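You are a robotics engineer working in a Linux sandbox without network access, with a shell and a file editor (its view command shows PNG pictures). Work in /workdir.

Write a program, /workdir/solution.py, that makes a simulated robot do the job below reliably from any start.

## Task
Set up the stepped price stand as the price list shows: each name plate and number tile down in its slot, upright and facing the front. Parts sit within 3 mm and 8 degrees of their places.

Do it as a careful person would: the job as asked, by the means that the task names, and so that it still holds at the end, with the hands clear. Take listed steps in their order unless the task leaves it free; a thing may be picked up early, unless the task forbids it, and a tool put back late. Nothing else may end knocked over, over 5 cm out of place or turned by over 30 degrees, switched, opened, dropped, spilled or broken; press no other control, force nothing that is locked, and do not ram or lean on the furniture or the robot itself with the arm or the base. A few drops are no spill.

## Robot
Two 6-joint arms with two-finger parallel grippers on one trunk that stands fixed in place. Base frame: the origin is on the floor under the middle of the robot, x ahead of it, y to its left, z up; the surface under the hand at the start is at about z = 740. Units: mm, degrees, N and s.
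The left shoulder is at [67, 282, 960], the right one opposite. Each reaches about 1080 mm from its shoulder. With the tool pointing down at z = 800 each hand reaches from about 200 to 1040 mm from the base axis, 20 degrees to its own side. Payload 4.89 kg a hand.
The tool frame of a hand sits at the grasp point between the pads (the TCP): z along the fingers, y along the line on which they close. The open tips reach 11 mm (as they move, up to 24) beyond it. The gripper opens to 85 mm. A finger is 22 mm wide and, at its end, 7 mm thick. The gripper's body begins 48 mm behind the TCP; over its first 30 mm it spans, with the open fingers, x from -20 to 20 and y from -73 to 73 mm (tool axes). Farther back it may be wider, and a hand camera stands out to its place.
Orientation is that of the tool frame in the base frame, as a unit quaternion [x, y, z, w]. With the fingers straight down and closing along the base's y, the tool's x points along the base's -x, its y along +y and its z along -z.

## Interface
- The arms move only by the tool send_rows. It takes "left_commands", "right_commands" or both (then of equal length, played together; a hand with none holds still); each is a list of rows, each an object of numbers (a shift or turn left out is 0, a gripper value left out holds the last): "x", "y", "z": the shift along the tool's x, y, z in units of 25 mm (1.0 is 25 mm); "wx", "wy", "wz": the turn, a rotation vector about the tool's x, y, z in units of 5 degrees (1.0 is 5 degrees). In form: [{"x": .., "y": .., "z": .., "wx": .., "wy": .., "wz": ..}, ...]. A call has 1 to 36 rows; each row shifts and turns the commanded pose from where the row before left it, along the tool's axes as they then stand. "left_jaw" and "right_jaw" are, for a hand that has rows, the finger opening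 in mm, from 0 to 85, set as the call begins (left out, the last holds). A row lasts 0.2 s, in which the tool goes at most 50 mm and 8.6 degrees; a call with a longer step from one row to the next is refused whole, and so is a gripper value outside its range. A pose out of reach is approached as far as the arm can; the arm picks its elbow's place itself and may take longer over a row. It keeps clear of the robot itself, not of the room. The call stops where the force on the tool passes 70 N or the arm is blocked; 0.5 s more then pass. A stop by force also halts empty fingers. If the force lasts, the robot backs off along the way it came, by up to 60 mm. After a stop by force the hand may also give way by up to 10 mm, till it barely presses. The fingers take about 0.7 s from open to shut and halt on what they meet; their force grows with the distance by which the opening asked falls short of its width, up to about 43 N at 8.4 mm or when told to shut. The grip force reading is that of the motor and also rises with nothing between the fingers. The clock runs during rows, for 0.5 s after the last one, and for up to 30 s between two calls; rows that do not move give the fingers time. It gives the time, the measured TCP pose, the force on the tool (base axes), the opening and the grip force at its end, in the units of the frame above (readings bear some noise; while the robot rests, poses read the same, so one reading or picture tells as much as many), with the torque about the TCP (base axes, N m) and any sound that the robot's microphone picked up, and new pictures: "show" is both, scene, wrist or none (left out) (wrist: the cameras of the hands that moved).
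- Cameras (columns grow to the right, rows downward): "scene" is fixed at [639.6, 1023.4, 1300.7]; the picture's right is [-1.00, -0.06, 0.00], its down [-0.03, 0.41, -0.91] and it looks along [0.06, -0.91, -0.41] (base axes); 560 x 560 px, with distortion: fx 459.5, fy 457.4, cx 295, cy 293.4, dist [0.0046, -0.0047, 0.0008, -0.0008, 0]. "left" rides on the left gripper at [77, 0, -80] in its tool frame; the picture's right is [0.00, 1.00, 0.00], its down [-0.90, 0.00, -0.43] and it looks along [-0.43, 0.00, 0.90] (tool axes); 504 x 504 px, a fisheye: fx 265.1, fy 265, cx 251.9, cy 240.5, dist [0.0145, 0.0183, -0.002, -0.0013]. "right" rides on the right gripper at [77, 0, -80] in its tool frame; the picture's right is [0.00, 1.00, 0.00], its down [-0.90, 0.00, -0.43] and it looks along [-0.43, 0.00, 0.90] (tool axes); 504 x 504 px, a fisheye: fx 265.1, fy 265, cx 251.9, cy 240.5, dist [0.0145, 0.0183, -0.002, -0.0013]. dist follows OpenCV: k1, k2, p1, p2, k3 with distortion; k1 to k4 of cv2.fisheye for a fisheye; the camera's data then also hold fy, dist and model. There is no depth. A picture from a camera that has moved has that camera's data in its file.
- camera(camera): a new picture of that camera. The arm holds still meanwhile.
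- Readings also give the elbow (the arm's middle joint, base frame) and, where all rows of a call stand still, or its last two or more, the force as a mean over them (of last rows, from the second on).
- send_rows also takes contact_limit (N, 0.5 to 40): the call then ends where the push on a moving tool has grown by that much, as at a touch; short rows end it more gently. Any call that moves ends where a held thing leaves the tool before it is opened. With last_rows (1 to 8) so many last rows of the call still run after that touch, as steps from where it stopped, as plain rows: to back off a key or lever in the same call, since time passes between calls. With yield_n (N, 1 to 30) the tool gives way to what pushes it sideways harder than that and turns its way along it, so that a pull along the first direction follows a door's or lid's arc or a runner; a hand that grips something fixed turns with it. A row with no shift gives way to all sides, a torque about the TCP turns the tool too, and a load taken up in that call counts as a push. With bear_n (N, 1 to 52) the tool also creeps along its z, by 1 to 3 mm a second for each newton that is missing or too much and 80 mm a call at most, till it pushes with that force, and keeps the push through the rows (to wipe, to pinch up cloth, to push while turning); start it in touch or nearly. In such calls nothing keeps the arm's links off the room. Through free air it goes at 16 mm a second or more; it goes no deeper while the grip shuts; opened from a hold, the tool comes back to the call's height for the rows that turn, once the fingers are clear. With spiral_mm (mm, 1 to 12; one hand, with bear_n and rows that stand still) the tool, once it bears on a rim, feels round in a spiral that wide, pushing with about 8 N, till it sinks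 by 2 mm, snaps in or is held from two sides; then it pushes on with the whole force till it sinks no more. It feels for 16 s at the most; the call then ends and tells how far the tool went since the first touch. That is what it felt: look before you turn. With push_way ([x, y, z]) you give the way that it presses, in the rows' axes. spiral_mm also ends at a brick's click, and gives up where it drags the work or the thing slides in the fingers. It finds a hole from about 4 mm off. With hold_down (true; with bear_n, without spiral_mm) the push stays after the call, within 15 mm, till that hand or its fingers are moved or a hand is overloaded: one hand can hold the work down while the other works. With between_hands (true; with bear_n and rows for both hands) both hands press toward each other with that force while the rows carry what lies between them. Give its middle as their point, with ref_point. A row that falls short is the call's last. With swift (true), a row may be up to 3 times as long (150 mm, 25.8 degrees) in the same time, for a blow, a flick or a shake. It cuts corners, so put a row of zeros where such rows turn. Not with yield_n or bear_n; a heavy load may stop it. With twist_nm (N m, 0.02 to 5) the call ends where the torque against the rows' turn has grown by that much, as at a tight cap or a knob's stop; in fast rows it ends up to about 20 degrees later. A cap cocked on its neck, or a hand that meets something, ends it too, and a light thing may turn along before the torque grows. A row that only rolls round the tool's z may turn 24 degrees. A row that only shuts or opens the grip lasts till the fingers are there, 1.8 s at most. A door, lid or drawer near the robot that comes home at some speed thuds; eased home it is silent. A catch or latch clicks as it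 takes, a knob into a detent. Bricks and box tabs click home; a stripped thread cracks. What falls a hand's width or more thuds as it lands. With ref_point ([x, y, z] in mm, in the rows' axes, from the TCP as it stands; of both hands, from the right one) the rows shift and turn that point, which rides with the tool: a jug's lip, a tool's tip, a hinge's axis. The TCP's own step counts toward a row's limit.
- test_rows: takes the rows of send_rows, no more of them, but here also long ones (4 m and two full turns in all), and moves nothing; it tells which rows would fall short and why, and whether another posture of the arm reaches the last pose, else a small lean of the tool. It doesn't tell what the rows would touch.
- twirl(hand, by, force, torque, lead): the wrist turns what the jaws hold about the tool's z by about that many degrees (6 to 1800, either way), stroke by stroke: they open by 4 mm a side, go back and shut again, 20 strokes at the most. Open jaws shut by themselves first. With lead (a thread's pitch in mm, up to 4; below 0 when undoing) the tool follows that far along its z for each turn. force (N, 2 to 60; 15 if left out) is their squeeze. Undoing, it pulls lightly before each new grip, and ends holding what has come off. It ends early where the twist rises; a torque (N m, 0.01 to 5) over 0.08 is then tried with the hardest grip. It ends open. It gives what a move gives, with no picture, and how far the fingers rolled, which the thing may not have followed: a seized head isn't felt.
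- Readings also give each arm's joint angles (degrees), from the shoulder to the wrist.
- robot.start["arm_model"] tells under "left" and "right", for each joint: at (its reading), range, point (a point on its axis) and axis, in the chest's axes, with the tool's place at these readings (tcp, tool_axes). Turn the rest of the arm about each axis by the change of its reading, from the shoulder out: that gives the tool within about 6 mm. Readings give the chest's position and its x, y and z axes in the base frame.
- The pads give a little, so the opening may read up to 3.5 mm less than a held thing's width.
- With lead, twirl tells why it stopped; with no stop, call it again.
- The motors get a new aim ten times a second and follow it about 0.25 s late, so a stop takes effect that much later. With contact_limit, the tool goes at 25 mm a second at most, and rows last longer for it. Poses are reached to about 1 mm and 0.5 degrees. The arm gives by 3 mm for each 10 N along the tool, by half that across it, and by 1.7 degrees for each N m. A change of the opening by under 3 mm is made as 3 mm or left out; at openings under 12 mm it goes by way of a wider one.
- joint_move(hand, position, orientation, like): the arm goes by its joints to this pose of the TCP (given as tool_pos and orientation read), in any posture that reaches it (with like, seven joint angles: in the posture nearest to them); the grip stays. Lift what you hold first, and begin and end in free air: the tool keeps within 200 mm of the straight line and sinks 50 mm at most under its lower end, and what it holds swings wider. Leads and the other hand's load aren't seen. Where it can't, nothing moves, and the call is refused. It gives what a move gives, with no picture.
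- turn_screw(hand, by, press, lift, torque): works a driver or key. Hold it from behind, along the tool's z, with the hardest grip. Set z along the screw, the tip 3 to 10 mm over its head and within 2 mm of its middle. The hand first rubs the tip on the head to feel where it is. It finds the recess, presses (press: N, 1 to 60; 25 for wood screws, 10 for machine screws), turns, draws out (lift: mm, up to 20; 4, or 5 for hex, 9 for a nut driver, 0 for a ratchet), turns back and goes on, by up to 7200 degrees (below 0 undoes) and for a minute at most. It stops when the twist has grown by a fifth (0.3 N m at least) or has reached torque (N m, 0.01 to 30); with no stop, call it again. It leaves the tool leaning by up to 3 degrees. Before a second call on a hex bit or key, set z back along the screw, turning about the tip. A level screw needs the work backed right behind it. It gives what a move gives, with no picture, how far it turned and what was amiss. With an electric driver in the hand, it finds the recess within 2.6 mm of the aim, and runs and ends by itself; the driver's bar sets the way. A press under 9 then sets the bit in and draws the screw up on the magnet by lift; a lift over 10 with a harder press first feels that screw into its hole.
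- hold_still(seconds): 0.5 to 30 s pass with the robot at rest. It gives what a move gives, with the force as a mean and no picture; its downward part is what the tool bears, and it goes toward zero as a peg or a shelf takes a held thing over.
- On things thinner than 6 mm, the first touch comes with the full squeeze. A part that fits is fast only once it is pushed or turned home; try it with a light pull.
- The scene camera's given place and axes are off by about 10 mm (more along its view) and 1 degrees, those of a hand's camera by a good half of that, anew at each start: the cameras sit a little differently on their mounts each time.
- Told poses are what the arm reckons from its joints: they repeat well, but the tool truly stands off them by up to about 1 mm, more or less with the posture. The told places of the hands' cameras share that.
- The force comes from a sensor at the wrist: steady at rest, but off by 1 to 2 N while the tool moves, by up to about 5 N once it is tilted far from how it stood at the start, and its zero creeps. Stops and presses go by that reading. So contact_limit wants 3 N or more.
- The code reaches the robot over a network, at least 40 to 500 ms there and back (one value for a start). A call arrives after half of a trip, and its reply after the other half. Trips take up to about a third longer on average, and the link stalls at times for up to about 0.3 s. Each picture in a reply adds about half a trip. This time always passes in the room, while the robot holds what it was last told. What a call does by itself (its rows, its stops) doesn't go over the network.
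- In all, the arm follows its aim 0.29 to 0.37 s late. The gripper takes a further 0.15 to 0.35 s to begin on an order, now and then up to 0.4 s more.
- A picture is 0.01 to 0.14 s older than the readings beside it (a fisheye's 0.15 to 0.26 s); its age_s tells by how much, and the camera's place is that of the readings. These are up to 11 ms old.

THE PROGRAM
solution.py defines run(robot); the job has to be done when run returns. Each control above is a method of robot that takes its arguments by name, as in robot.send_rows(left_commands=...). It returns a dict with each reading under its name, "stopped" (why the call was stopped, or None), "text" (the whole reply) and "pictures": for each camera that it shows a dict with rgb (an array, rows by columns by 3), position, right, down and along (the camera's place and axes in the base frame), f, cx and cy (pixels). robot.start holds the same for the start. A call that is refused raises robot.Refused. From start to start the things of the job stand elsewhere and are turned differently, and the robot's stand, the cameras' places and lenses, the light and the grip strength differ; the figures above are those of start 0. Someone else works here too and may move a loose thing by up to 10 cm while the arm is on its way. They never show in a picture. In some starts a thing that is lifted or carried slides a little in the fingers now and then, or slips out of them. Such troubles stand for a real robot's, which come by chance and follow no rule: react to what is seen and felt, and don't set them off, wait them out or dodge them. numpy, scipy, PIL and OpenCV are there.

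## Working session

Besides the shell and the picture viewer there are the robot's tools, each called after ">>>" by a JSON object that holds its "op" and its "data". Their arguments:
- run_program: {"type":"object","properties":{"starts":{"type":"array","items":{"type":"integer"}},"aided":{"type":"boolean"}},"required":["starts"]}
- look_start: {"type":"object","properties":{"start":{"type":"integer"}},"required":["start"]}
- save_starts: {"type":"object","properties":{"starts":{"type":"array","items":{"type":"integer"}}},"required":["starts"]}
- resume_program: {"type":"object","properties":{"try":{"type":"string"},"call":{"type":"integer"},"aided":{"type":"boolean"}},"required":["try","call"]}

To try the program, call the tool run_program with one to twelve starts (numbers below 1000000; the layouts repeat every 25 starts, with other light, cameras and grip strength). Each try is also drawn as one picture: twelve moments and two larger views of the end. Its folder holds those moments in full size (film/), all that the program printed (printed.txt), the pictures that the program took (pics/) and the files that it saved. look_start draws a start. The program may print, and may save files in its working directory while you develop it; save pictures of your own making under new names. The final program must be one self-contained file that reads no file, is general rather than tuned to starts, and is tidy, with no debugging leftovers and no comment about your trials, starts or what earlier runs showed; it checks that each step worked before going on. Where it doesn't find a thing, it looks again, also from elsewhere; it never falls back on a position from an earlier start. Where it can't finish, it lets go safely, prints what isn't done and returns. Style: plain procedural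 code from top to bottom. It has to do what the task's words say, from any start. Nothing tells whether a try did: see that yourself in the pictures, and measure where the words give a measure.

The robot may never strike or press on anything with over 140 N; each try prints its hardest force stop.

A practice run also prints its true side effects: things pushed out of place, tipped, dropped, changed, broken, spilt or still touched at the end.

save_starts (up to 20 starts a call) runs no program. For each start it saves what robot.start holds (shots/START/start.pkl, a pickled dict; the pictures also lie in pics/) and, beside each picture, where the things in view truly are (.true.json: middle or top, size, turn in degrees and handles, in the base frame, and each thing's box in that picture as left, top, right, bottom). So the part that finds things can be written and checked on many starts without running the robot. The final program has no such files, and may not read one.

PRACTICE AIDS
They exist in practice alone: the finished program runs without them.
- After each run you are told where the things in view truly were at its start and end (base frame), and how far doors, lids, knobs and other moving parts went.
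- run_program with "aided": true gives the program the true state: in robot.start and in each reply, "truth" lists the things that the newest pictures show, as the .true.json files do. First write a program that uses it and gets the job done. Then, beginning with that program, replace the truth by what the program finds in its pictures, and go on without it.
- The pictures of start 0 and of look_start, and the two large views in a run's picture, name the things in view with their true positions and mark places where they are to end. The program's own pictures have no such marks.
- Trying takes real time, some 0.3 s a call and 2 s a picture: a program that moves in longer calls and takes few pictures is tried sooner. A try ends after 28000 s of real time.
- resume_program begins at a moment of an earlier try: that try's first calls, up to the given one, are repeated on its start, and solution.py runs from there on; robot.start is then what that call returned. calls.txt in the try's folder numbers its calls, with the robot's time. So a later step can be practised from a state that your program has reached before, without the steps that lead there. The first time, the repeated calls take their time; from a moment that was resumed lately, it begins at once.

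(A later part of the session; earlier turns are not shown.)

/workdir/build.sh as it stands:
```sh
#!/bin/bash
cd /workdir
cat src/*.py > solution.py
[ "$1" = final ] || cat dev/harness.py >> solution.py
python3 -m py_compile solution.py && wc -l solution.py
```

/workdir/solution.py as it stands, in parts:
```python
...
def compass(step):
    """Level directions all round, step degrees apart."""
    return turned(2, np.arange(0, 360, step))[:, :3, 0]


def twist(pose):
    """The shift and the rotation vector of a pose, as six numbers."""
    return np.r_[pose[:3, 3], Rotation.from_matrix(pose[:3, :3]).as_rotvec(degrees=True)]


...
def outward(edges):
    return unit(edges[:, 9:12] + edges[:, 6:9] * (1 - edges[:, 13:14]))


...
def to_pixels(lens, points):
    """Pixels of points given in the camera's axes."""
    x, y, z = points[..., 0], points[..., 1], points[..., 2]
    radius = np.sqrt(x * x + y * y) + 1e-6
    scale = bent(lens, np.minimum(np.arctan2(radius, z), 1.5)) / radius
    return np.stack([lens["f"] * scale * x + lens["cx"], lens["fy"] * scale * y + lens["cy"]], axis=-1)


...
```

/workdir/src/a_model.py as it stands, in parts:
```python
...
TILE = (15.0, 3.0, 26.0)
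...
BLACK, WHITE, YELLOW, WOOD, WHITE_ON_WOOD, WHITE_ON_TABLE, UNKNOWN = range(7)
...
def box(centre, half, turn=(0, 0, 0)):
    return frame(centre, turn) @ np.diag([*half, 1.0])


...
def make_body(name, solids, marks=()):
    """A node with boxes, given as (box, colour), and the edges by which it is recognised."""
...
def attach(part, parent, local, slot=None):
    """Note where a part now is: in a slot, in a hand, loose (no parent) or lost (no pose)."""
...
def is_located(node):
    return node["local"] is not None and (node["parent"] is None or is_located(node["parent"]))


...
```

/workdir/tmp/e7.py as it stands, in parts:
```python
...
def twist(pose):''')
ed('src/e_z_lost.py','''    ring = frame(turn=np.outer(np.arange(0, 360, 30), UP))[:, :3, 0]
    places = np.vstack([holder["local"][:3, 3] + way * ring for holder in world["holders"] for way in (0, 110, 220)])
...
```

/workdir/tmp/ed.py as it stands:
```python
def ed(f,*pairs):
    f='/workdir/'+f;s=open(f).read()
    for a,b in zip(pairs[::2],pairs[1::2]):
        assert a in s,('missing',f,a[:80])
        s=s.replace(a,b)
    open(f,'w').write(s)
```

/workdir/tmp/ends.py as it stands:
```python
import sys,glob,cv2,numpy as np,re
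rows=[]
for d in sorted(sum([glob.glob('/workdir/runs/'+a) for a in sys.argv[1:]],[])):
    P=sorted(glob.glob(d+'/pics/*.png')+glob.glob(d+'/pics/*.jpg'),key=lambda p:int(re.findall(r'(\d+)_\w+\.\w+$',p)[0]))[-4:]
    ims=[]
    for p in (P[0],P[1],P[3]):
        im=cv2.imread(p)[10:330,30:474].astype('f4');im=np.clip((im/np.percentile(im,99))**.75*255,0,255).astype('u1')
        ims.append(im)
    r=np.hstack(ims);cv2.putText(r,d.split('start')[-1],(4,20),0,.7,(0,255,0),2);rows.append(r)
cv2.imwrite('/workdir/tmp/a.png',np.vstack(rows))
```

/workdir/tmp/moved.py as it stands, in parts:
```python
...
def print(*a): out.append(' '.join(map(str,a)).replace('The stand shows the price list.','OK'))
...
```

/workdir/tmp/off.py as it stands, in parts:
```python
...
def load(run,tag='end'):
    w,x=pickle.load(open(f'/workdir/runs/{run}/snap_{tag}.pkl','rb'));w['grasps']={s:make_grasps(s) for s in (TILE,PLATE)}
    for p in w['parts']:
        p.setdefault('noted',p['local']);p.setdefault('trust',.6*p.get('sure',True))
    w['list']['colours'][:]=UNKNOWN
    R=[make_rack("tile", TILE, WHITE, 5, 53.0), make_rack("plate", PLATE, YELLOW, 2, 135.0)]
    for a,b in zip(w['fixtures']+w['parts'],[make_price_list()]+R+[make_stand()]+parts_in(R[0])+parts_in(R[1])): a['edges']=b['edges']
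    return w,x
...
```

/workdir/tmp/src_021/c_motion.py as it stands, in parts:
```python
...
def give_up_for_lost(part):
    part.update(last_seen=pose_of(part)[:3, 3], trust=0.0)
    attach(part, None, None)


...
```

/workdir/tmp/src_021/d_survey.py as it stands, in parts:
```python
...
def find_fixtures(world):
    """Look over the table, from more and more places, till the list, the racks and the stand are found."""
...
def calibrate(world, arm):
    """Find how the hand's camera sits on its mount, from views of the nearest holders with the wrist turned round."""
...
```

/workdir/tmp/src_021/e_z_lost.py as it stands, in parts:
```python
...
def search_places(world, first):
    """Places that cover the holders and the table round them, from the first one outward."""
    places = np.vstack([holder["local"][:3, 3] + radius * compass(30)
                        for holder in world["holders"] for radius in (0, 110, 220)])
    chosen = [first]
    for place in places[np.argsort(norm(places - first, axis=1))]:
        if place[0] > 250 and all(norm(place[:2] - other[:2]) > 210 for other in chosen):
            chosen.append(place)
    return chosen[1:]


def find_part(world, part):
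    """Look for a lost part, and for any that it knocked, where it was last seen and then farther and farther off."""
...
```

View /workdir/runs/022_start221/film.png

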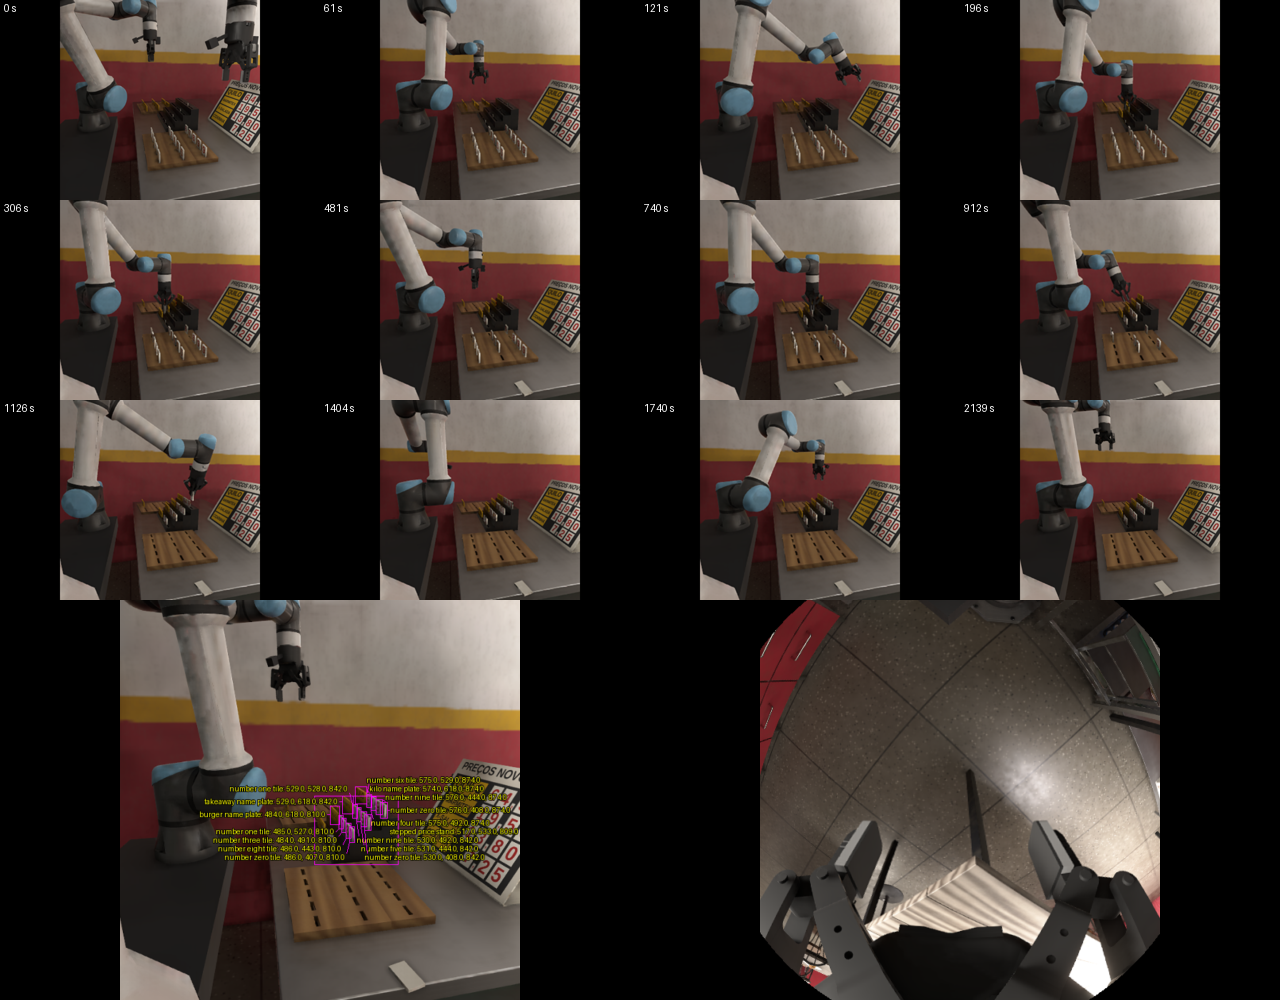

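```bash
cd /workdir && ls runs/022_start221/pics | wc -l && ls runs/022_start221/pics | head -5 && head -5 runs/022_start221/calls.txt && cut -c1-150 runs/022_start221/calls.txt | sed -n 95,260p; cat tmp/vs.py
```

```text
632
000_left.json
000_left.png
000_right.json
000_right.png
000_scene.json
1 1.4 s send_rows
2 2.5 s send_rows
3 9.2 s send_rows
4 14.3 s send_rows
5 15.4 s send_rows
95 246.4 s send_rows
96 248.6 s send_rows
97 249.6 s send_rows
98 253.0 s send_rows
99 254.2 s send_rows
100 256.1 s send_rows
101 259.8 s send_rows
102 260.9 s send_rows
103 265.9 s send_rows
104 266.9 s send_rows
105 268.0 s send_rows
106 271.7 s send_rows
107 272.9 s send_rows
108 274.4 s send_rows
109 277.2 s send_rows
110 278.9 s send_rows
111 279.9 s send_rows
112 282.0 s send_rows
113 286.9 s send_rows
114 288.1 s send_rows
115 290.2 s send_rows
116 291.3 s send_rows
117 294.6 s send_rows
118 296.1 s send_rows
119 298.0 s send_rows
120 301.7 s send_rows
121 302.8 s send_rows
122 305.0 s send_rows
123 306.1 s send_rows
124 310.3 s send_rows
125 311.3 s send_rows
126 312.8 s send_rows
127 317.4 s send_rows
128 319.3 s send_rows
129 320.3 s send_rows
130 322.4 s send_rows
131 327.7 s send_rows
132 328.8 s send_rows
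133 330.9 s send_rows
134 332.0 s send_rows
135 335.4 s send_rows
136 336.6 s send_rows
137 338.5 s send_rows
138 341.4 s send_rows
139 342.5 s send_rows
140 344.6 s send_rows
141 345.7 s send_rows
142 350.3 s send_rows
143 351.8 s send_rows
144 353.2 s send_rows
145 356.8 s send_rows
146 358.5 s send_rows
147 359.6 s send_rows
148 361.7 s send_rows
149 367.8 s send_rows
150 368.9 s send_rows
151 372.2 s send_rows
152 373.7 s send_rows
153 375.6 s send_rows
154 377.8 s send_rows
155 380.4 s send_rows
156 382.1 s send_rows
157 383.1 s send_rows
158 386.9 s send_rows
159 388.0 s send_rows
160 391.8 s send_rows
161 392.9 s send_rows
162 396.3 s send_rows
163 397.4 s send_rows
164 405.5 s send_rows
165 406.5 s send_rows
166 409.6 s send_rows
167 410.6 s send_rows
168 413.0 s send_rows
169 414.1 s send_rows
170 418.9 s send_rows
171 420.0 s send_rows
172 428.7 s send_rows
173 429.8 s send_rows
174 434.0 s send_rows
175 435.1 s send_rows
176 438.1 s send_rows
177 439.2 s send_rows
178 443.4 s send_rows
179 444.5 s send_rows
180 452.0 s send_rows
181 453.0 s send_rows
182 456.7 s send_rows
183 457.8 s send_rows
184 460.6 s send_rows
185 461.7 s send_rows
186 466.3 s send_rows
187 467.4 s send_rows
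188 474.6 s send_rows
189 475.7 s send_rows
190 480.7 s send_rows
191 481.8 s send_rows
192 484.4 s send_rows
193 485.5 s send_rows
194 490.5 s send_rows
195 491.6 s send_rows
196 501.8 s send_rows
197 502.9 s send_rows
198 505.5 s send_rows
199 506.6 s send_rows
200 511.2 s send_rows
201 512.3 s send_rows
202 514.9 s send_rows
203 516.0 s send_rows
204 525.6 s send_rows
205 526.6 s send_rows
206 528.9 s send_rows
207 529.9 s send_rows
208 534.4 s send_rows
209 535.4 s send_rows
210 538.3 s send_rows
211 539.3 s send_rows
212 550.0 s send_rows
213 551.0 s send_rows
214 555.9 s send_rows
215 556.9 s send_rows
216 559.4 s send_rows
217 560.4 s send_rows
218 564.0 s send_rows
219 565.1 s send_rows
220 574.5 s send_rows
221 575.6 s send_rows
222 578.4 s send_rows
223 579.5 s send_rows
224 581.9 s send_rows
225 583.0 s send_rows
226 586.6 s send_rows
227 587.7 s send_rows
228 597.1 s send_rows
229 598.1 s send_rows
230 600.6 s send_rows
231 601.6 s send_rows
232 604.6 s send_rows
233 605.7 s send_rows
234 609.3 s send_rows
235 610.4 s send_rows
236 619.0 s send_rows
237 620.0 s send_rows
238 623.4 s send_rows
239 624.5 s send_rows
240 628.4 s send_rows
241 629.5 s send_rows
242 638.3 s send_rows
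243 639.3 s send_rows
244 641.5 s send_rows
245 642.6 s send_rows
246 644.8 s send_rows
247 645.9 s send_rows
248 650.5 s send_rows
249 651.5 s send_rows
250 659.9 s send_rows
251 661.0 s send_rows
252 666.0 s send_rows
253 673.2 s send_rows
254 674.3 s send_rows
255 677.8 s send_rows
256 679.1 s send_rows
257 681.0 s send_rows
258 686.1 s send_rows
259 687.1 s send_rows
260 689.1 s send_rows
import sys,cv2,numpy as np
# usage: vs.py cols size run:idx,idx ...
n=int(sys.argv[1]);z=int(sys.argv[2]);ims=[]
for a in sys.argv[3:]:
    r,ii=a.split(':')
    for i in ii.split(','):
        im=cv2.imread(f'/workdir/runs/{r}/v{int(i):03d}.jpg')
        if z<0: im=im[504+z//2:504-z//2,504+z//2:504-z//2].copy();cv2.putText(im,r[4:]+' '+i,(4,16),0,.55,(0,255,0),1)
        else: im=cv2.resize(im,(z,z),interpolation=cv2.INTER_AREA)
        ims.append(im)
while len(ims)%n: ims.append(ims[0]*0)
cv2.imwrite('/workdir/tmp/a.png',np.vstack([np.hstack(ims[r:r+n]) for r in range(0,len(ims),n)]))
```

```bash
cd /workdir && cat runs/022_start221/pics/000_scene.json | head -c 700; echo; ls runs/022_start221/pics | sed -n 5,12p; cat runs/022_start221/pics/$(ls runs/022_start221/pics | grep json | sed -n 70p) | head -c 900; python3 -c "
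import cv2;im=cv2.imread('runs/022_start221/film/11_2139s.png');print(im.shape)"; cat dev/harness.py | head -150
```

```text
{"position": [242.2, -414.9, 1105.4], "right": [0.9786, -0.206, 0.0], "down": [-0.0533, -0.253, -0.966], "along": [0.199, 0.9453, -0.2585], "f": 453.0, "cx": 295.0, "cy": 293.4, "fy": 450.9, "dist": [0.0046, -0.0047, 0.0008, -0.0008, 0], "model": "radial", "age_s": 0.045}
000_scene.json
000_scene.png
001_left.json
001_left.png
002_right.json
002_right.png
007_left.json
007_left.png
{"position": [438.5, 409.7, 1060.0], "right": [-0.9218, -0.3868, -0.029], "down": [-0.3611, 0.828, 0.429], "along": [-0.1418, 0.4059, -0.9029], "f": 265.1, "cx": 251.9, "cy": 240.5, "fy": 265.0, "dist": [0.0145, 0.0183, -0.002, -0.0013], "model": "fisheye", "age_s": 0.198}(400, 640, 3)


# ======== development harness (not part of the final program)
import pickle as _pk, time as _tm, builtins as _bi, traceback as _tb, os as _os
np.set_printoptions(suppress=True, precision=2, linewidth=200)
_log = open('log.txt', 'w')
class _S: pass
_S.depth = 0; _S.calls = []; _S.views = 0; _S.last = None; _S.world = None; _S.hook = None
def _p(*a): _bi.print('  ' * _S.depth + ' '.join(str(x) for x in a), file=_log, flush=True)
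def _sh(x):
    if isinstance(x, dict):
        if 'fixtures' in x: return ''
        if 'label' in x: return x['label']
        if 'name' in x: return x['name']
        if 'told' in x: return 'view%s' % x.get('n')
        if 'depth' in x and 'local' in x: return 'rest(%s %s)' % (_sh(x['parent']), twist(x['local']).round())
        if 'width' in x and 'pose' in x: return 'grasp(%s %s)' % (x['width'], twist(x['pose']).round())
        return 'dict%d' % len(x)
    if isinstance(x, np.ndarray):
        if x.shape == (4, 4): return str(twist(x).round(1))
        return str(x.round(2)) if x.size <= 6 else 'arr%s' % (x.shape,)
    if isinstance(x, (list, tuple)): return '[' + ','.join(_sh(y) for y in x) + ']' if len(x) < 7 else 'list%d' % len(x)
    if isinstance(x, (float, np.floating)): return '%.2f' % x
    return str(x)
def _wrap(name, post=None, brief=False):
    if name not in globals(): return
    f = globals()[name]
    def g(*a, **k):
        head = name + ' ' + ' '.join(_sh(x) for x in a) + ' ' + ' '.join('%s=%s' % (n, _sh(x)) for n, x in k.items())
        if not brief: _p('>', head)
        _S.depth += 1; t = _tm.process_time()
        try: r = f(*a, **k)
        finally: _S.depth -= 1
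        _p('<', head if brief else name, '=', _sh(r), post(r, *a, **k) if post else '', 't=%.0f cpu=%.1f' % (_S.last['time'], _tm.process_time() - t))
        return r
    globals()[name] = g
class _Rec:
    def __init__(s, r): s.r = r; s.start = r.start; s.Refused = r.Refused; _S.last = r.start; _S.calls.append(('start', {}, r.start))
    def __getattr__(s, n):
        def f(**k):
            r = _S.hook(s.r, n, k) if _S.hook else getattr(s.r, n)(**k)
            _S.calls.append((n, k, r))
            if 'time' in r: _S.last = r
            if r.get('truth'): _S.truth = r['truth']
            if r.get('stopped') or r.get('heard') or 'bear_n' in k:
                h = 'left' if 'left_commands' in k else 'right'
                _p('! call', len(_S.calls) - 1, 'SPIRAL' if 'spiral_mm' in k else '', (r.get('stopped') or '')[:70], r.get('heard') or '', r[h + '_tool_pos'], r[h + '_force'], r[h + '_gripper_width'])
            return r
        return f
def _snap(world, tag, **extra):
    w = {k: v for k, v in world.items() if k not in ('robot', 'grasps')}
    _pk.dump((w, extra), open('snap_%s.pkl' % tag, 'wb'))
def _draw(w, v, tag=''):
    z = 2
    im = cv2.resize(np.clip(v['rgb'] * 1.2, 0, 255).astype('u1'), None, fx=z, fy=z, interpolation=cv2.INTER_CUBIC)
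    B = [b for b in w['fixtures'] + w['parts'] if is_located(b)]
    e = visible_edges(w, v, B)[0] if B else []
    if len(e):
        m, _ = measure_edges(v, e, 2)
        for p, k in zip(project(v, e[:, :3]), m): cv2.circle(im, tuple(int(q) for q in np.rint((p + .5) * z - .5)), 1 if abs(k) < 1.5 else 2, (0, 255, 0) if abs(k) < 1.5 else (255, 0, 255), -1)
    cv2.putText(im, '%s %s' % (v.get('n'), tag), (5, 25), 0, .8, (0, 255, 0), 2)
    cv2.imwrite('v%03d.jpg' % v.get('n', 999), im[:, :, ::-1], [cv2.IMWRITE_JPEG_QUALITY, 88])
_S.pending = []
def _flush(w, tag=''):
    for v in _S.pending: _draw(w, v, tag)
    _S.pending = []
    return ''
_tv = take_view
def take_view(world, arm):
    v = _tv(world, arm); v['n'] = len(_S.calls) - 1; _S.pending.append(v); return v
def _fx(w): return ' | '.join('%s %s' % (f['name'], twist(f['local'])[[0, 1, 2, 5]].round(1)) for f in w['fixtures'] if is_located(f))
_NAMES = list('000112345567899') + ['CHOPP', 'QUILO', 'COXINHA', 'X-SALADA', 'MARMITEX', 'PASTEL']
_WANT = ['COXINHA', None, '7', '2', '5', 'X-SALADA', '1', '3', '8', '0', 'MARMITEX', '1', '9', '5', '0', 'QUILO', '6', '4', '9', '0']
def _jobs(r, w):
    _flush(w)
    got = [None] * 20
    for part, slot in r[:19]: got[[s is slot for s in w['stand']['slots']].index(True)] = part['label'].split('#')[0]
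    return 'READ_OK' if got == _WANT else 'READ_WRONG %s' % got
def _cells(r, w, *a):
    _flush(w, 'list')
    if not r or any(p['ink'] is None for p in w['parts']): return ''
    good, margin = [], []
    for n, ink in r.items():
        s = [(likeness(p['ink'], ink, np.arange(1.05, 1.45, 0.015)), p['label'].split('#')[0] == _WANT[n]) for p in w['parts'] if p['size'] == w['stand']['slots'][n]['size']]
        good.append(min([x for x, ok in s if ok], default=-1)); margin.append(good[-1] - max(x for x, ok in s if not ok))
    return 'LIKE min %.2f margin %.2f' % (min(good), min(margin))
def _world(r, *a):
    _S.world = r
    for i, (p, n) in enumerate(zip(r['parts'], _NAMES)): p['label'] = '%s#%d' % (n, i)
    return ''
def _true(part):
    T = [t for t in getattr(_S, 'truth', []) if sorted(t['size']) == sorted(2 * x for x in part['size'])]
    if not T or not is_located(part): return ''
    P = pose_of(part); t = min(T, key=lambda t: norm(t['centre'] - P[:3, 3])); d = P[:3, :3].T @ (t['centre'] - P[:3, 3])
    return 'TRUE-est %s tilt %s/%.1f' % (d.round(1), t['tilt'], np.degrees(np.arccos(min(1, P[2, 2])))) if norm(d) < 28 else ''
_wrap('make_world', _world, True)
_wrap('confidence', None, True)
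_wrap('look_at', lambda r, w, p, o, *a, **k: '%s stray %s lean %.0f' % (r['arm']['name'], (camera_of(r)[:3, 3] - p.mean(0) - o).round(), np.degrees(np.arccos(min(1, -r['local'][2, 2])))), True)
_wrap('locate', lambda r, w, *a: _flush(w, 'locate') + _fx(w))
_wrap('find_again')
_wrap('calibrate', lambda r, w, a: _flush(w, 'cal') + 'MOUNT %s %s' % (twist(inv(camera_mount()) @ a['mount']['local']), _fx(w)))
_wrap('read_rack', lambda r, w, *a: _flush(w, 'rack') + _fx(w))
_wrap('read_list', _cells)
_wrap('read_jobs', _jobs)
if _os.path.exists('/workdir/dev/more.py'): exec(open('/workdir/dev/more.py').read())
_run = run
def run(robot):
    if robot.start.get('truth'): _p('TRUTH', [(t['name'][:12], t['centre'], t['yaw']) for t in robot.start['truth'] if t['name'][:11] in ('stepped pri', 'number four', 'burger name')])
    try: _run(_Rec(robot))
    except Exception: _p(_tb.format_exc()); print('EXC', _tb.format_exc()[-300:])
    finally:
        if _S.world: _flush(_S.world); _snap(_S.world, 'end')
        _pk.dump(_S.calls, open('calls.pkl', 'wb'))
```

View /workdir/runs/022_start221/film/11_2139s.png

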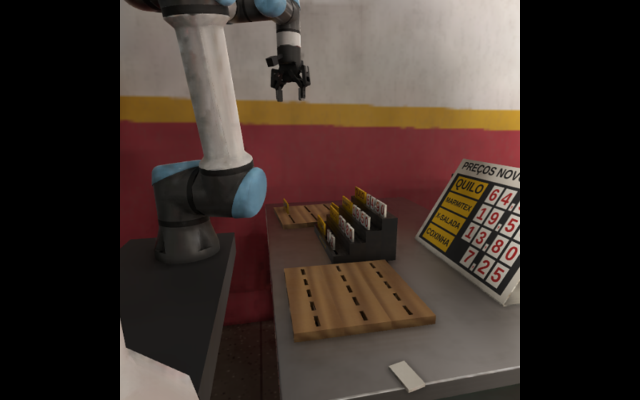

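```bash
cd /workdir && cat > tmp/f221.py <<'E'
import json,glob,cv2,numpy as np,sys
sys.path.insert(0,'/workdir')
import solution as S
d='/workdir/runs/022_start221/'
c=json.load(open(d+'pics/000_scene.json'))
u,v=(407-120)*1.4,376*1.4
r=np.array(c['along'])+np.array(c['right'])*(u-c['cx'])/c['f']+np.array(c['down'])*(v-c['cy'])/c['fy']
P=np.array(c['position'])+r*(744-c['position'][2])/r[2];print(P)
ims=[]
for f in sorted(glob.glob(d+'pics/*_left.json')+glob.glob(d+'pics/*_right.json')):
    c=json.load(open(f));n=int(f.split('/')[-1][:3])
    if not 150<n<256: continue
    R=np.array([c['right'],c['down'],c['along']]);q=R@(P-c['position']);px=S.to_pixels(c,q)
    print(n,f[-9:-5],c['position'],px.round(),round(np.linalg.norm(q)))
    if np.all((px>10)&(px<494)) and np.linalg.norm(q)<620:
        im=cv2.imread(f[:-4]+'png');cv2.circle(im,tuple(px.astype(int)),40,(0,255,0),1);cv2.putText(im,str(n),(4,20),0,.7,(0,255,0),2);ims.append(cv2.resize(im,(400,400),interpolation=cv2.INTER_AREA))
ims=ims[:16]
while len(ims)%4: ims.append(ims[0]*0)
cv2.imwrite('tmp/a.png',np.vstack([np.hstack(ims[i:i+4]) for i in range(0,len(ims),4)]))
E
python3 tmp/f221.py
```

```text
[434.03109119 -49.53061038 744.        ]
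152 left [440.4, 416.0, 1049.2] [ 259. -163.] 557
154 left [440.4, 415.7, 937.7] [ 259. -184.] 504
161 left [336.6, 501.1, 934.9] [  21. -116.] 591
165 left [427.6, 247.1, 1048.9] [247. -98.] 425
167 left [428.1, 247.7, 929.8] [ 244. -172.] 351
173 left [440.8, 367.5, 1048.6] [ 258. -147.] 516
175 left [440.4, 367.4, 936.7] [ 259. -184.] 459
181 left [335.2, 437.0, 945.3] [  15. -112.] 536
185 left [428.5, 189.8, 930.3] [259. 364.] 303
193 left [312.2, 201.7, 1060.1] [292. 335.] 422
195 left [432.7, 81.2, 1060.0] [137. 144.] 342
197 left [552.7, 202.2, 1059.7] [364.  -9.] 421
199 left [431.4, 321.4, 1060.1] [432. 128.] 487
202 left [347.7, 116.2, 1059.6] [289. -14.] 367
204 left [518.5, 117.7, 1059.2] [304. -10.] 367
206 left [517.1, 287.1, 1059.8] [402.  28.] 469
208 left [348.0, 286.7, 1058.7] [ 38. 177.] 469
211 left [649.5, 98.4, 1059.8] [186. -49.] 410
213 left [768.8, 218.9, 1059.1] [508. 145.] 532
215 left [648.0, 338.3, 1059.6] [446. 283.] 544
217 left [529.0, 218.3, 1060.2] [271. -84.] 425
220 left [624.5, 323.2, 1059.2] [ 370. -120.] 524
222 left [623.0, 493.8, 1058.6] [508. 206.] 656
224 left [453.7, 493.6, 1059.4] [473. 294.] 628
226 left [455.0, 324.0, 1059.6] [ 316. -134.] 489
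228 left [438.5, 409.7, 1060.0] [ 388. -127.] 557
231 left [317.8, 529.6, 1059.6] [ 25. 288.] 670
233 left [258.7, 436.6, 1109.8] [152. 308.] 633
235 left [319.0, 288.7, 1059.6] [ -4. 137.] 477
237 left [545.0, 714.2, 1059.6] [577. 196.] 834
239 left [376.3, 713.0, 1059.4] [494. 340.] 827
242 left [377.6, 543.3, 1059.7] [ 214. -183.] 674
244 left [547.3, 544.3, 1059.9] [ 305. -181.] 682
246 left [736.2, 653.6, 1060.4] [-86. 185.] 828
248 left [616.7, 533.2, 1059.3] [-87. 159.] 687
251 left [737.3, 414.2, 1060.5] [ 443. -139.] 638
253 left [854.6, 542.7, 1075.2] [601. 104.] 798
255 left [164.8, 849.7, 1060.2] [488. 360.] 990
```

View /workdir/tmp/a.png

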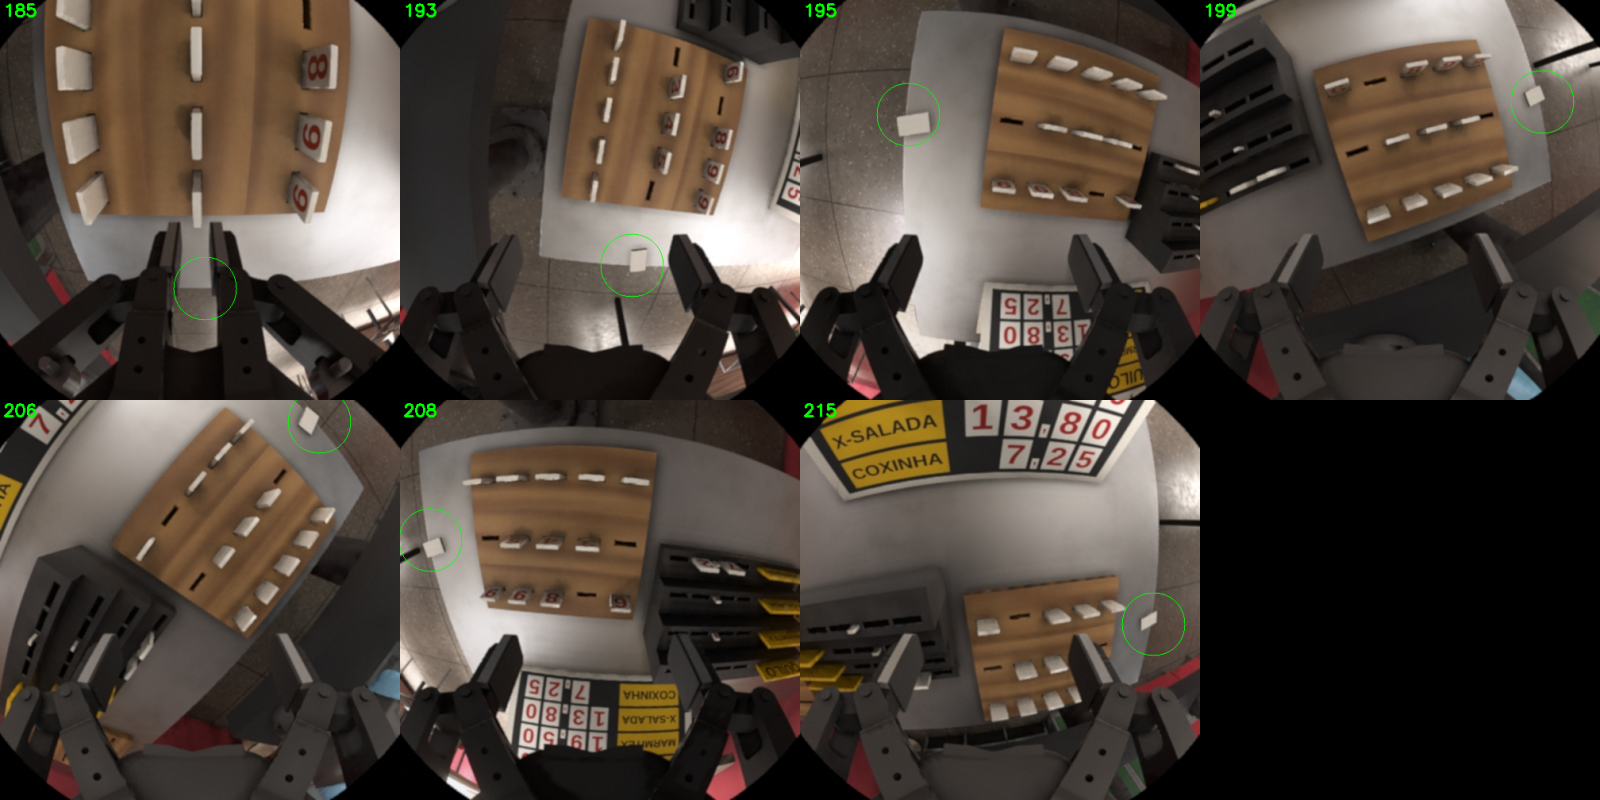

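```bash
cd /workdir && cat dev/more.py dev/inject_slide.py; ls -d runs/*_start21 runs/*_start46 runs/*_start71 runs/*_start121 2>/dev/null; ls runs/*_start121/*.pkl; cat tmp/ed.py
```

```text
_wrap('set_part', lambda r, w, p, s: _flush(w) + 'SET=%s ' % is_set(p, s) + _true(p))
_wrap('plan_move', None, True)
_wrap('grip', lambda r, w, a, p, g: _flush(w, 'grip') + 'jaw %.1f lean %.0f' % (a['jaw'], np.degrees(np.arccos(min(1, -a['local'][2, 2])))), True)
_wrap('put_down', None, True)
_wrap('part_in_place', lambda r, w, v, p: _flush(w, 'part') + '%s %s %s' % (_sh(agreement(w, v, [p], 2.0)), twist(inv(p['noted']) @ p['local'])[:4].round(1), _true(p)), True)
_mih = measure_in_hand
def measure_in_hand(world, view, part):
    a = part['noted']; r = _mih(world, view, part)
    _p('INHAND', _sh(view), _sh(agreement(world, [view], [part], 1.0) or 0.0), twist(inv(a) @ part['local']).round(1), _true(part)); _flush(world, 'hand')
    _S.hands.append((view['n'], view['arm']['name'], view['arm']['mount']['local'], a, part['label'], [f['local'] for f in world['fixtures']], [pose_of(p) if is_located(p) else None for p in world['parts']]))
    _pk.dump(_S.hands, open('hands.pkl', 'wb'))
    return r
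_wrap('feel_in_hand', lambda r, w, p, s: _flush(w, 'feel') + ('FELT %s %s' % (twist(inv(p['noted']) @ p['local']).round(1), _true(p)) if is_located(p) else ''), True)
_S.hands = []
_wrap('find_part', lambda r, w, p: _flush(w, 'find') + _true(p))
_wrap('slide_holder', lambda r, w, *a: _fx(w))
_wrap('draw_near')
_wrap('nudge')
_wrap('inspect_stand')
_sp = seek_part
def seek_part(world, views, part, *a):
    _snap(world, 'lost%d' % len(_S.calls), views=views, part=part, args=a, truth=sum([_S.calls[v['n']][2].get('truth') or [] for v in views], []))
    r = _sp(world, views, part, *a)
    _p('SEEK', len(_S.calls), r, *([_sh(pose_of(part)), _sh(agreement(world, views, [part], 1.5)), 'slot' if part['slot'] else '', _sh(part['parent']), _true(part)] if r else []))
    return r
_id = identify
def identify(world, views, part):
    s = [print_shown(world, views, part, f, part['ink']) for f in FLIPS]; was = is_sure(part); P = pose_of(part)
    _id(world, views, part)
    _p('FRONT' if not (was and is_sure(part) and s[0] > .5) else 'PRINT', is_sure(part), _sh(s), part['label'], '' if is_located(part) and norm(pose_of(part)[:3, 3] - P[:3, 3]) < 6 else 'SWAP')
def print(*a): _p('FINAL', *a); _bi.print(*a)
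if _os.path.exists('/workdir/dev/inject.py'): exec(open('/workdir/dev/inject.py').read())
_hip = holders_in_place
def holders_in_place(world, view, nearest=None):
    r = _hip(world, view, nearest)
    _p('HOLD', _sh(view), r, *['[%s] %s %s  = %s' % (int(view['local'][2, 3]), h['name'], '2.00' if h is nearest else 'far', _sh(agreement(world, [view], [h] + parts_in(h), *((2.0, 10) if h is nearest else (4.0, 120))))) for h in world['holders']])
    return r

_gr = grip
def grip(world, arm, part, grasp):
    import sys
    if grasp['width'] != 6 or sys._getframe(1).f_code.co_name == 'slide_holder' or _rng.random() > _SLIDE: return _gr(world, arm, part, grasp)
    held = inv(grasp['pose']); s = _rng.uniform(3, 16); t = _rng.uniform(-1, 1) * min(12, s) * (1 if part['size'] == TILE else .8)
    down = unit(-(pose_of(part) @ grasp['pose'])[2, :3] * (1, 0, 1))
    real = frame(held[:3, 3] + s * down, (0, t, 0)) @ frame(-held[:3, 3]) @ held
    r = _gr(world, arm, part, dict(grasp, pose=inv(real)))
    if r:
        send(world, arm, line(arm['aim'], raised(arm['aim'], 30), 12))
        arm['grasp'] = grasp; _p('FAKESLIDE', twist(inv(held) @ real).round(1))
        if arm['part'] is not None: attach(part, arm, held)
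    return r and arm['part'] is not None
runs/015_start21
runs/018_start121
runs/018_start121/calls.pkl
runs/018_start121/hands.pkl
runs/018_start121/snap_end.pkl
runs/018_start121/snap_lost318.pkl
runs/018_start121/snap_lost326.pkl
def ed(f,*pairs):
    f='/workdir/'+f;s=open(f).read()
    for a,b in zip(pairs[::2],pairs[1::2]):
        assert a in s,('missing',f,a[:80])
        s=s.replace(a,b)
    open(f,'w').write(s)
```

```bash
cd /workdir && cp solution.py tmp/solution_021.py && python3 - <<'E'
exec(open('tmp/ed.py').read())
ed('src/e_z_lost.py','''    """Places that cover the holders and the table round them, from the first one outward."""
    places = np.vstack([holder["local"][:3, 3] + radius * compass(30)
                        for holder in world["holders"] for radius in (0, 110, 220)])
    chosen = [first]
    for place in places[np.argsort(norm(places - first, axis=1))]:
        if place[0] > 250 and all(norm(place[:2] - other[:2]) > 210 for other in chosen):
            chosen.append(place)
    return chosen[1:]
''','''    """Middles of the squares that, with one round the first place, cover the table near the holders; nearest first."""
    spots = np.vstack([holder["local"][:3, 3] + radius * compass(10)
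                       for holder in world["holders"] for radius in range(0, 401, 25)])
    spots = spots[spots[:, 0] > 200]
    squares = np.rint((spots - first)[:, :2] / 300).astype(int)
    groups = [spots[np.all(squares == square, axis=1)] for square in np.unique(squares, axis=0) if square.any()]
    return sorted(((group.min(0) + group.max(0)) / 2 for group in groups), key=lambda place: norm(place - first))
''')
E
./build.sh final; awk 'length>120' solution.py
cat > tmp/cover.py <<'E'
import sys,glob,pickle,importlib.util,numpy as np
sys.path[:0]=['/workdir','/workdir/tmp']
import solution as N, solution_021 as O
rng=np.random.default_rng(0)
res={'old':[], 'new':[]};cnt={'old':[], 'new':[]}
for f in sorted(glob.glob('/workdir/runs/01[89]*/snap_end.pkl')):
    w,_=pickle.load(open(f,'rb'))
    if any(h['local'] is None for h in w['holders']): continue
    H=np.array([h['local'][:3,3] for h in w['holders']])
    for _ in range(30):
        a=H[rng.integers(2)]+np.r_[rng.uniform(-100,100,2),200]; first=a+(H[2]+(0,0,200)-a)*rng.random()
        P=first+N.compass(10)*rng.uniform(150,320,(36,1)); P=P[P[:,0]>220]
        for k,M in (('old',O),('new',N)):
            pl=np.array([first]+list(M.search_places(w,first)))
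            res[k]+=list(np.abs(P[:,None,:2]-pl[:,:2]).max(-1).min(1)<175);cnt[k].append(len(pl))
for k in res: print(k,'covered %.3f'%np.mean(res[k]),'places',np.mean(cnt[k]).round(1),max(cnt[k]))
E
python3 tmp/cover.py
python3 - <<'E'
import pickle,numpy as np,sys
sys.path.insert(0,'/workdir')
import solution as S
w,_=pickle.load(open('/workdir/runs/018_start121/snap_end.pkl','rb'))
for f in w['fixtures']: print(f['name'],S.twist(f['local']).round(1))
print([p['label'] for p in w['parts']])
E
```

```text
1729 solution.py
old covered 0.945 places 10.9 15
new covered 1.000 places 18.7 23
price list [ 7.310e+02  3.175e+02  7.408e+02  2.000e-01 -1.000e-01 -9.100e+01]
tile rack [429.  217.7 740.5  -0.   -0.  -90.3]
plate rack [ 4.406e+02  8.738e+02  7.403e+02  1.000e-01  1.000e-01 -8.560e+01]
stand [ 5.164e+02  5.324e+02  7.396e+02 -1.000e-01  1.000e-01 -8.960e+01]
['0#0', '0#1', '0#2', '1#3', '1#4', '2#5', '3#6', '4#7', '5#8', '5#9', '6#10', '7#11', '8#12', '9#13', '9#14', 'CHOPP#15', 'QUILO#16', 'COXINHA#17', 'X-SALADA#18', 'MARMITEX#19', 'PASTEL#20']
```

```bash
cd /workdir && cat > dev/inject.py <<'E'
def survey(world):
    old, _ = _pk.load(open('/workdir/runs/018_start121/snap_end.pkl', 'rb'))
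    for f, g in zip(world['fixtures'], old['fixtures']): f['local'] = g['local']
    for p, q in zip(world['parts'], old['parts']): p['ink'] = q['ink']
    P, S = world['parts'], world['stand']['slots']
    jobs = [(P[a], S[b]) for a, b in ((17, 0), (18, 5), (19, 10), (16, 15), (11, 2), (5, 3))]
    for p, s in jobs: attach(p, world['stand'], s['local'], s)
    give_up_for_lost(P[9]); P[9]['last_seen'] = np.array([432., 202, 900])
    calibrate(world, world['arms'][0])
    return jobs + [(P[9], S[4])]
E
./build.sh
```

```text
1842 solution.py
```

>>> {"op": "resume_program", "data": {"try": "022_start221", "call": 191}}

```text
start 221: the program ran to its end; ended at 939 s after 158 calls; force stops 0; side effects: none; picture: runs/023_start221/film.png
truly, at the start (base frame, mm): stepped price stand middle [517.0, 533.0, 809.0], turned -90.0 degrees; kilo name plate middle [356.0, 800.0, 772.0], turned -86.0 degrees; number six tile middle [519.0, 324.0, 772.0], turned -90.0 degrees; number four tile middle [429.0, 219.0, 772.0], turned -90.0 degrees; number nine tile middle [519.0, 165.0, 772.0], turned -90.0 degrees; number zero tile middle [339.0, 325.0, 772.0], turned -90.0 degrees; takeaway name plate middle [525.0, 948.0, 772.0], turned -86.0 degrees; number one tile middle [339.0, 166.0, 772.0], turned -90.0 degrees; number nine tile middle [519.0, 112.0, 772.0], turned -90.0 degrees; number five tile middle [429.0, 166.0, 772.0], turned -90.0 degrees; number zero tile middle [339.0, 272.0, 772.0], turned -90.0 degrees; burger name plate middle [446.0, 807.0, 772.0], turned -86.0 degrees; number one tile middle [339.0, 113.0, 772.0], turned -90.0 degrees; number three tile middle [429.0, 272.0, 772.0], turned -90.0 degrees; number eight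 tile middle [519.0, 218.0, 772.0], turned -90.0 degrees; number zero tile middle [339.0, 219.0, 772.0], turned -90.0 degrees
truly, at the end (base frame, mm): stepped price stand middle [517.0, 533.0, 809.0], turned -90.0 degrees; kilo name plate middle [574.0, 618.0, 874.0], turned -90.0 degrees; number six tile middle [519.0, 324.0, 772.0], turned -90.0 degrees; number four tile middle [429.0, 219.0, 772.0], turned -90.0 degrees; number nine tile middle [519.0, 165.0, 772.0], turned -90.0 degrees; number zero tile middle [339.0, 325.0, 772.0], turned -90.0 degrees; takeaway name plate middle [529.0, 618.0, 842.0], turned -90.0 degrees; number one tile middle [339.0, 166.0, 772.0], turned -90.0 degrees; number nine tile middle [518.0, 112.0, 772.0], turned -90.0 degrees; number five tile middle [429.0, 166.0, 772.0], turned -90.0 degrees; number zero tile middle [339.0, 272.0, 772.0], turned -90.0 degrees; burger name plate middle [484.0, 618.0, 810.0], turned -90.0 degrees; number one tile middle [338.0, 113.0, 772.0], turned -90.0 degrees; number three tile middle [429.0, 272.0, 772.0], turned -90.0 degrees; number eight tile middle [519.0, 218.0, 772.0], turned -90.0 degrees; number zero tile middle [339.0, 219.0, 772.0], turned -90.0 degrees
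A tile slipped out of the left hand.
The stand shows the price list.
```

```bash
cd /workdir && grep -v -E "HOLD|look_at|part_in_place|confidence" runs/023_start221/log.txt | cut -c1-200 | head -70; python3 tmp/ends.py '023_start221'
cat > dev/inject.py <<'E'
def survey(world):
    find_fixtures(world)
    calibrate(world, next(arm for arm in world["arms"] if not arm["parked"]))
    ghost = make_body("tile", [(box((0, 0, 0), TILE), WHITE)])
    a, b = world['racks'][0]['local'][:3, 3], world['stand']['local'][:3, 3]
    ghost.update(size=TILE, slot=None, ink=None, trust=0.0, label='ghost', last_seen=a + (b - a) * np.random.default_rng().random() + np.random.default_rng().uniform(-80, 80, 3))
    world['parts'].append(ghost)
    print('GHOST FOUND' if find_part(world, ghost) else 'ghost not found', 'others lost:', sum(not is_located(p) for p in world['parts'][:-1]))
    return [(p, p['slot']) for p in world['parts'][:1]]
E
./build.sh
```

```text
< make_world <<run_path>._Rec object at 0x7f561cdb5940>  =   t=482 cpu=0.3
> calibrate  left 
< calibrate = None MOUNT [ 1.86 -0.88  3.11 -0.01  0.56  0.1 ] price list [729.9 319.5 741.2 -91.4] | tile rack [428.9 218.8 739.7 -90.2] | plate rack [441.  874.1 739.9 -85.6] | stand [517.  532.6 73
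> set_part  5#9 rest(stand [126. -77.  38.   0.   0.   0.]) 
  > find_part  5#9 
    SEEK 20 False
    SEEK 28 False
    SEEK 36 False
    SEEK 44 True [ 448.   -32.4  743.    12.  -121.3 -121.3] 0.81  None 
    SEEK 52 True [ 447.9  -32.4  743.    12.1 -121.3 -121.3] 0.83  None 
    FRONT False [0.00,-1.00,0.00,-1.00] 5#9 
  < find_part = True  t=633 cpu=35.2
  < plan_move  5#9 rest(stand [126. -77.  38.   0.   0.   0.]) []  = [left,grasp(30.0 [   0.   22.   28.  101. -101.   42.]),rest(tile rack [-106.    0.   32.    0.    0.    0.])]  t=633 cpu=0.5
  < grip  left 5#9 grasp(30.0 [   0.   22.   28.  101. -101.   42.])  = True jaw 29.9 lean 45 t=655 cpu=0.1
    ! call 63  stopped in row 17 (left hand): the force on the tool changed by as muc  [452.2, 324.0, 800.0] [-1.7, 0.2, 0.4] 29.9
  < put_down  left rest(tile rack [-106.    0.   32.    0.    0.    0.])  = True  t=677 cpu=0.1
  FRONT True [-0.75,-0.75,0.59,-1.00] 5#9 
  < plan_move  5#9 rest(stand [126. -77.  38.   0.   0.   0.]) []  = [left,grasp(6.0 [ 25.   0. -30. -69.  -0. 166.]),rest(plate rack [ 68.   0.  21. 127.  -0. 127.])]  t=692 cpu=4.7
  < grip  left 5#9 grasp(6.0 [ 25.   0. -30. -69.  -0. 166.])  = True jaw 6.0 lean 45 t=717 cpu=0.2
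  ! call 79  stopped in row 6 (left hand): the held thing left the tool; the comman  [429.8, 349.2, 860.0] [-2.0, 0.0, -2.9] 0.0
  FINAL A tile slipped out of the left hand.
  < put_down  left rest(plate rack [ 68.   0.  21. 127.  -0. 127.])  = False  t=719 cpu=0.0
  > find_part  5#9 
    SEEK 89 True [429.6 314.6 774.9  32.1  31.9 -85.8] 1.00  tile rack 
    SEEK 97 True [429.6 314.7 775.1  31.8 -32.1  85.9] 1.00  tile rack 
    FRONT True [-1.00,0.70,-0.94,-0.68] 5#9 
  < find_part = True  t=770 cpu=15.7
  < plan_move  5#9 rest(stand [126. -77.  38.   0.   0.   0.]) []  = [left,grasp(6.0 [ 29.   0.  -6. -90.  -0. 156.]),rest(plate rack [ 68.   0.  21.  -0. -90.  -0.])]  t=770 cpu=3.8
  < grip  left 5#9 grasp(6.0 [ 29.   0.  -6. -90.  -0. 156.])  = True jaw 6.0 lean 19 t=798 cpu=0.2
    INHAND view108 1.00 [-0.  -0.3  0.2 -0.1 -0.2 -0.1] 
  < put_down  left rest(plate rack [ 68.   0.  21.  -0. -90.  -0.])  = True  t=816 cpu=0.2
  FRONT True [0.48,0.00,-0.50,0.00] 5#9 
  < plan_move  5#9 rest(stand [126. -77.  38.   0.   0.   0.]) []  = [left,grasp(6.0 [  25.    0.   30.   -0. -135.   -0.]),rest(tile rack [-106.    0.   32.    0.    0.  180.])]  t=826 cpu=0.7
  < grip  left 5#9 grasp(6.0 [  25.    0.   30.   -0. -135.   -0.])  = True jaw 6.0 lean 45 t=840 cpu=0.1
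    INHAND view125 1.00 [ 0.6  0.3 -1.7 -0.1 -0.2 -0. ] 
    ! call 126  stopped in row 17 (left hand): the force on the tool changed by as muc  [429.4, 351.0, 802.5] [-2.3, -0.2, -0.3] 6.0
  < put_down  left rest(tile rack [-106.    0.   32.    0.    0.  180.])  = True  t=864 cpu=0.3
  FRONT True [0.00,-0.58,0.00,-1.00] 5#9 
  < plan_move  5#9 rest(stand [126. -77.  38.   0.   0.   0.]) []  = [left,grasp(6.0 [ -0.   0.  18. 180.   0.   0.]),rest(stand [126. -77.  38.   0.   0.   0.])]  t=873 cpu=0.4
  < grip  left 5#9 grasp(6.0 [ -0.   0.  18. 180.   0.   0.])  = True jaw 6.0 lean 1 t=889 cpu=0.2
    INHAND view143 1.00 [ 0.5 -0.6  0.7  0.2 -0.2 -0.1] 
    ! call 144  stopped in row 17 (left hand): the force on the tool changed by as muc  [441.6, 407.1, 796.6] [0.0, -0.2, 0.5] 6.0
  < put_down  left rest(stand [126. -77.  38.   0.   0.   0.])  = True  t=908 cpu=0.2
  PRINT True [0.91,0.00,-0.34,0.00] 5#9 
< set_part = None SET=True  t=917 cpu=63.8
> inspect_stand  
  PRINT True [0.80,0.00,-0.58,0.00] COXINHA#17 
  PRINT True [0.80,0.00,-0.63,0.00] X-SALADA#18 
  PRINT True [0.93,0.00,-0.37,0.00] 2#5 
  PRINT True [0.84,0.00,-0.22,0.00] 5#9 
  PRINT True [0.96,0.00,-0.08,0.00] 7#11 
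  PRINT True [0.93,0.00,-0.42,0.00] QUILO#16 
  PRINT True [0.86,0.00,-0.61,0.00] MARMITEX#19 
< inspect_stand = None  t=934 cpu=1.1
FINAL The stand shows the price list.
1842 solution.py
```

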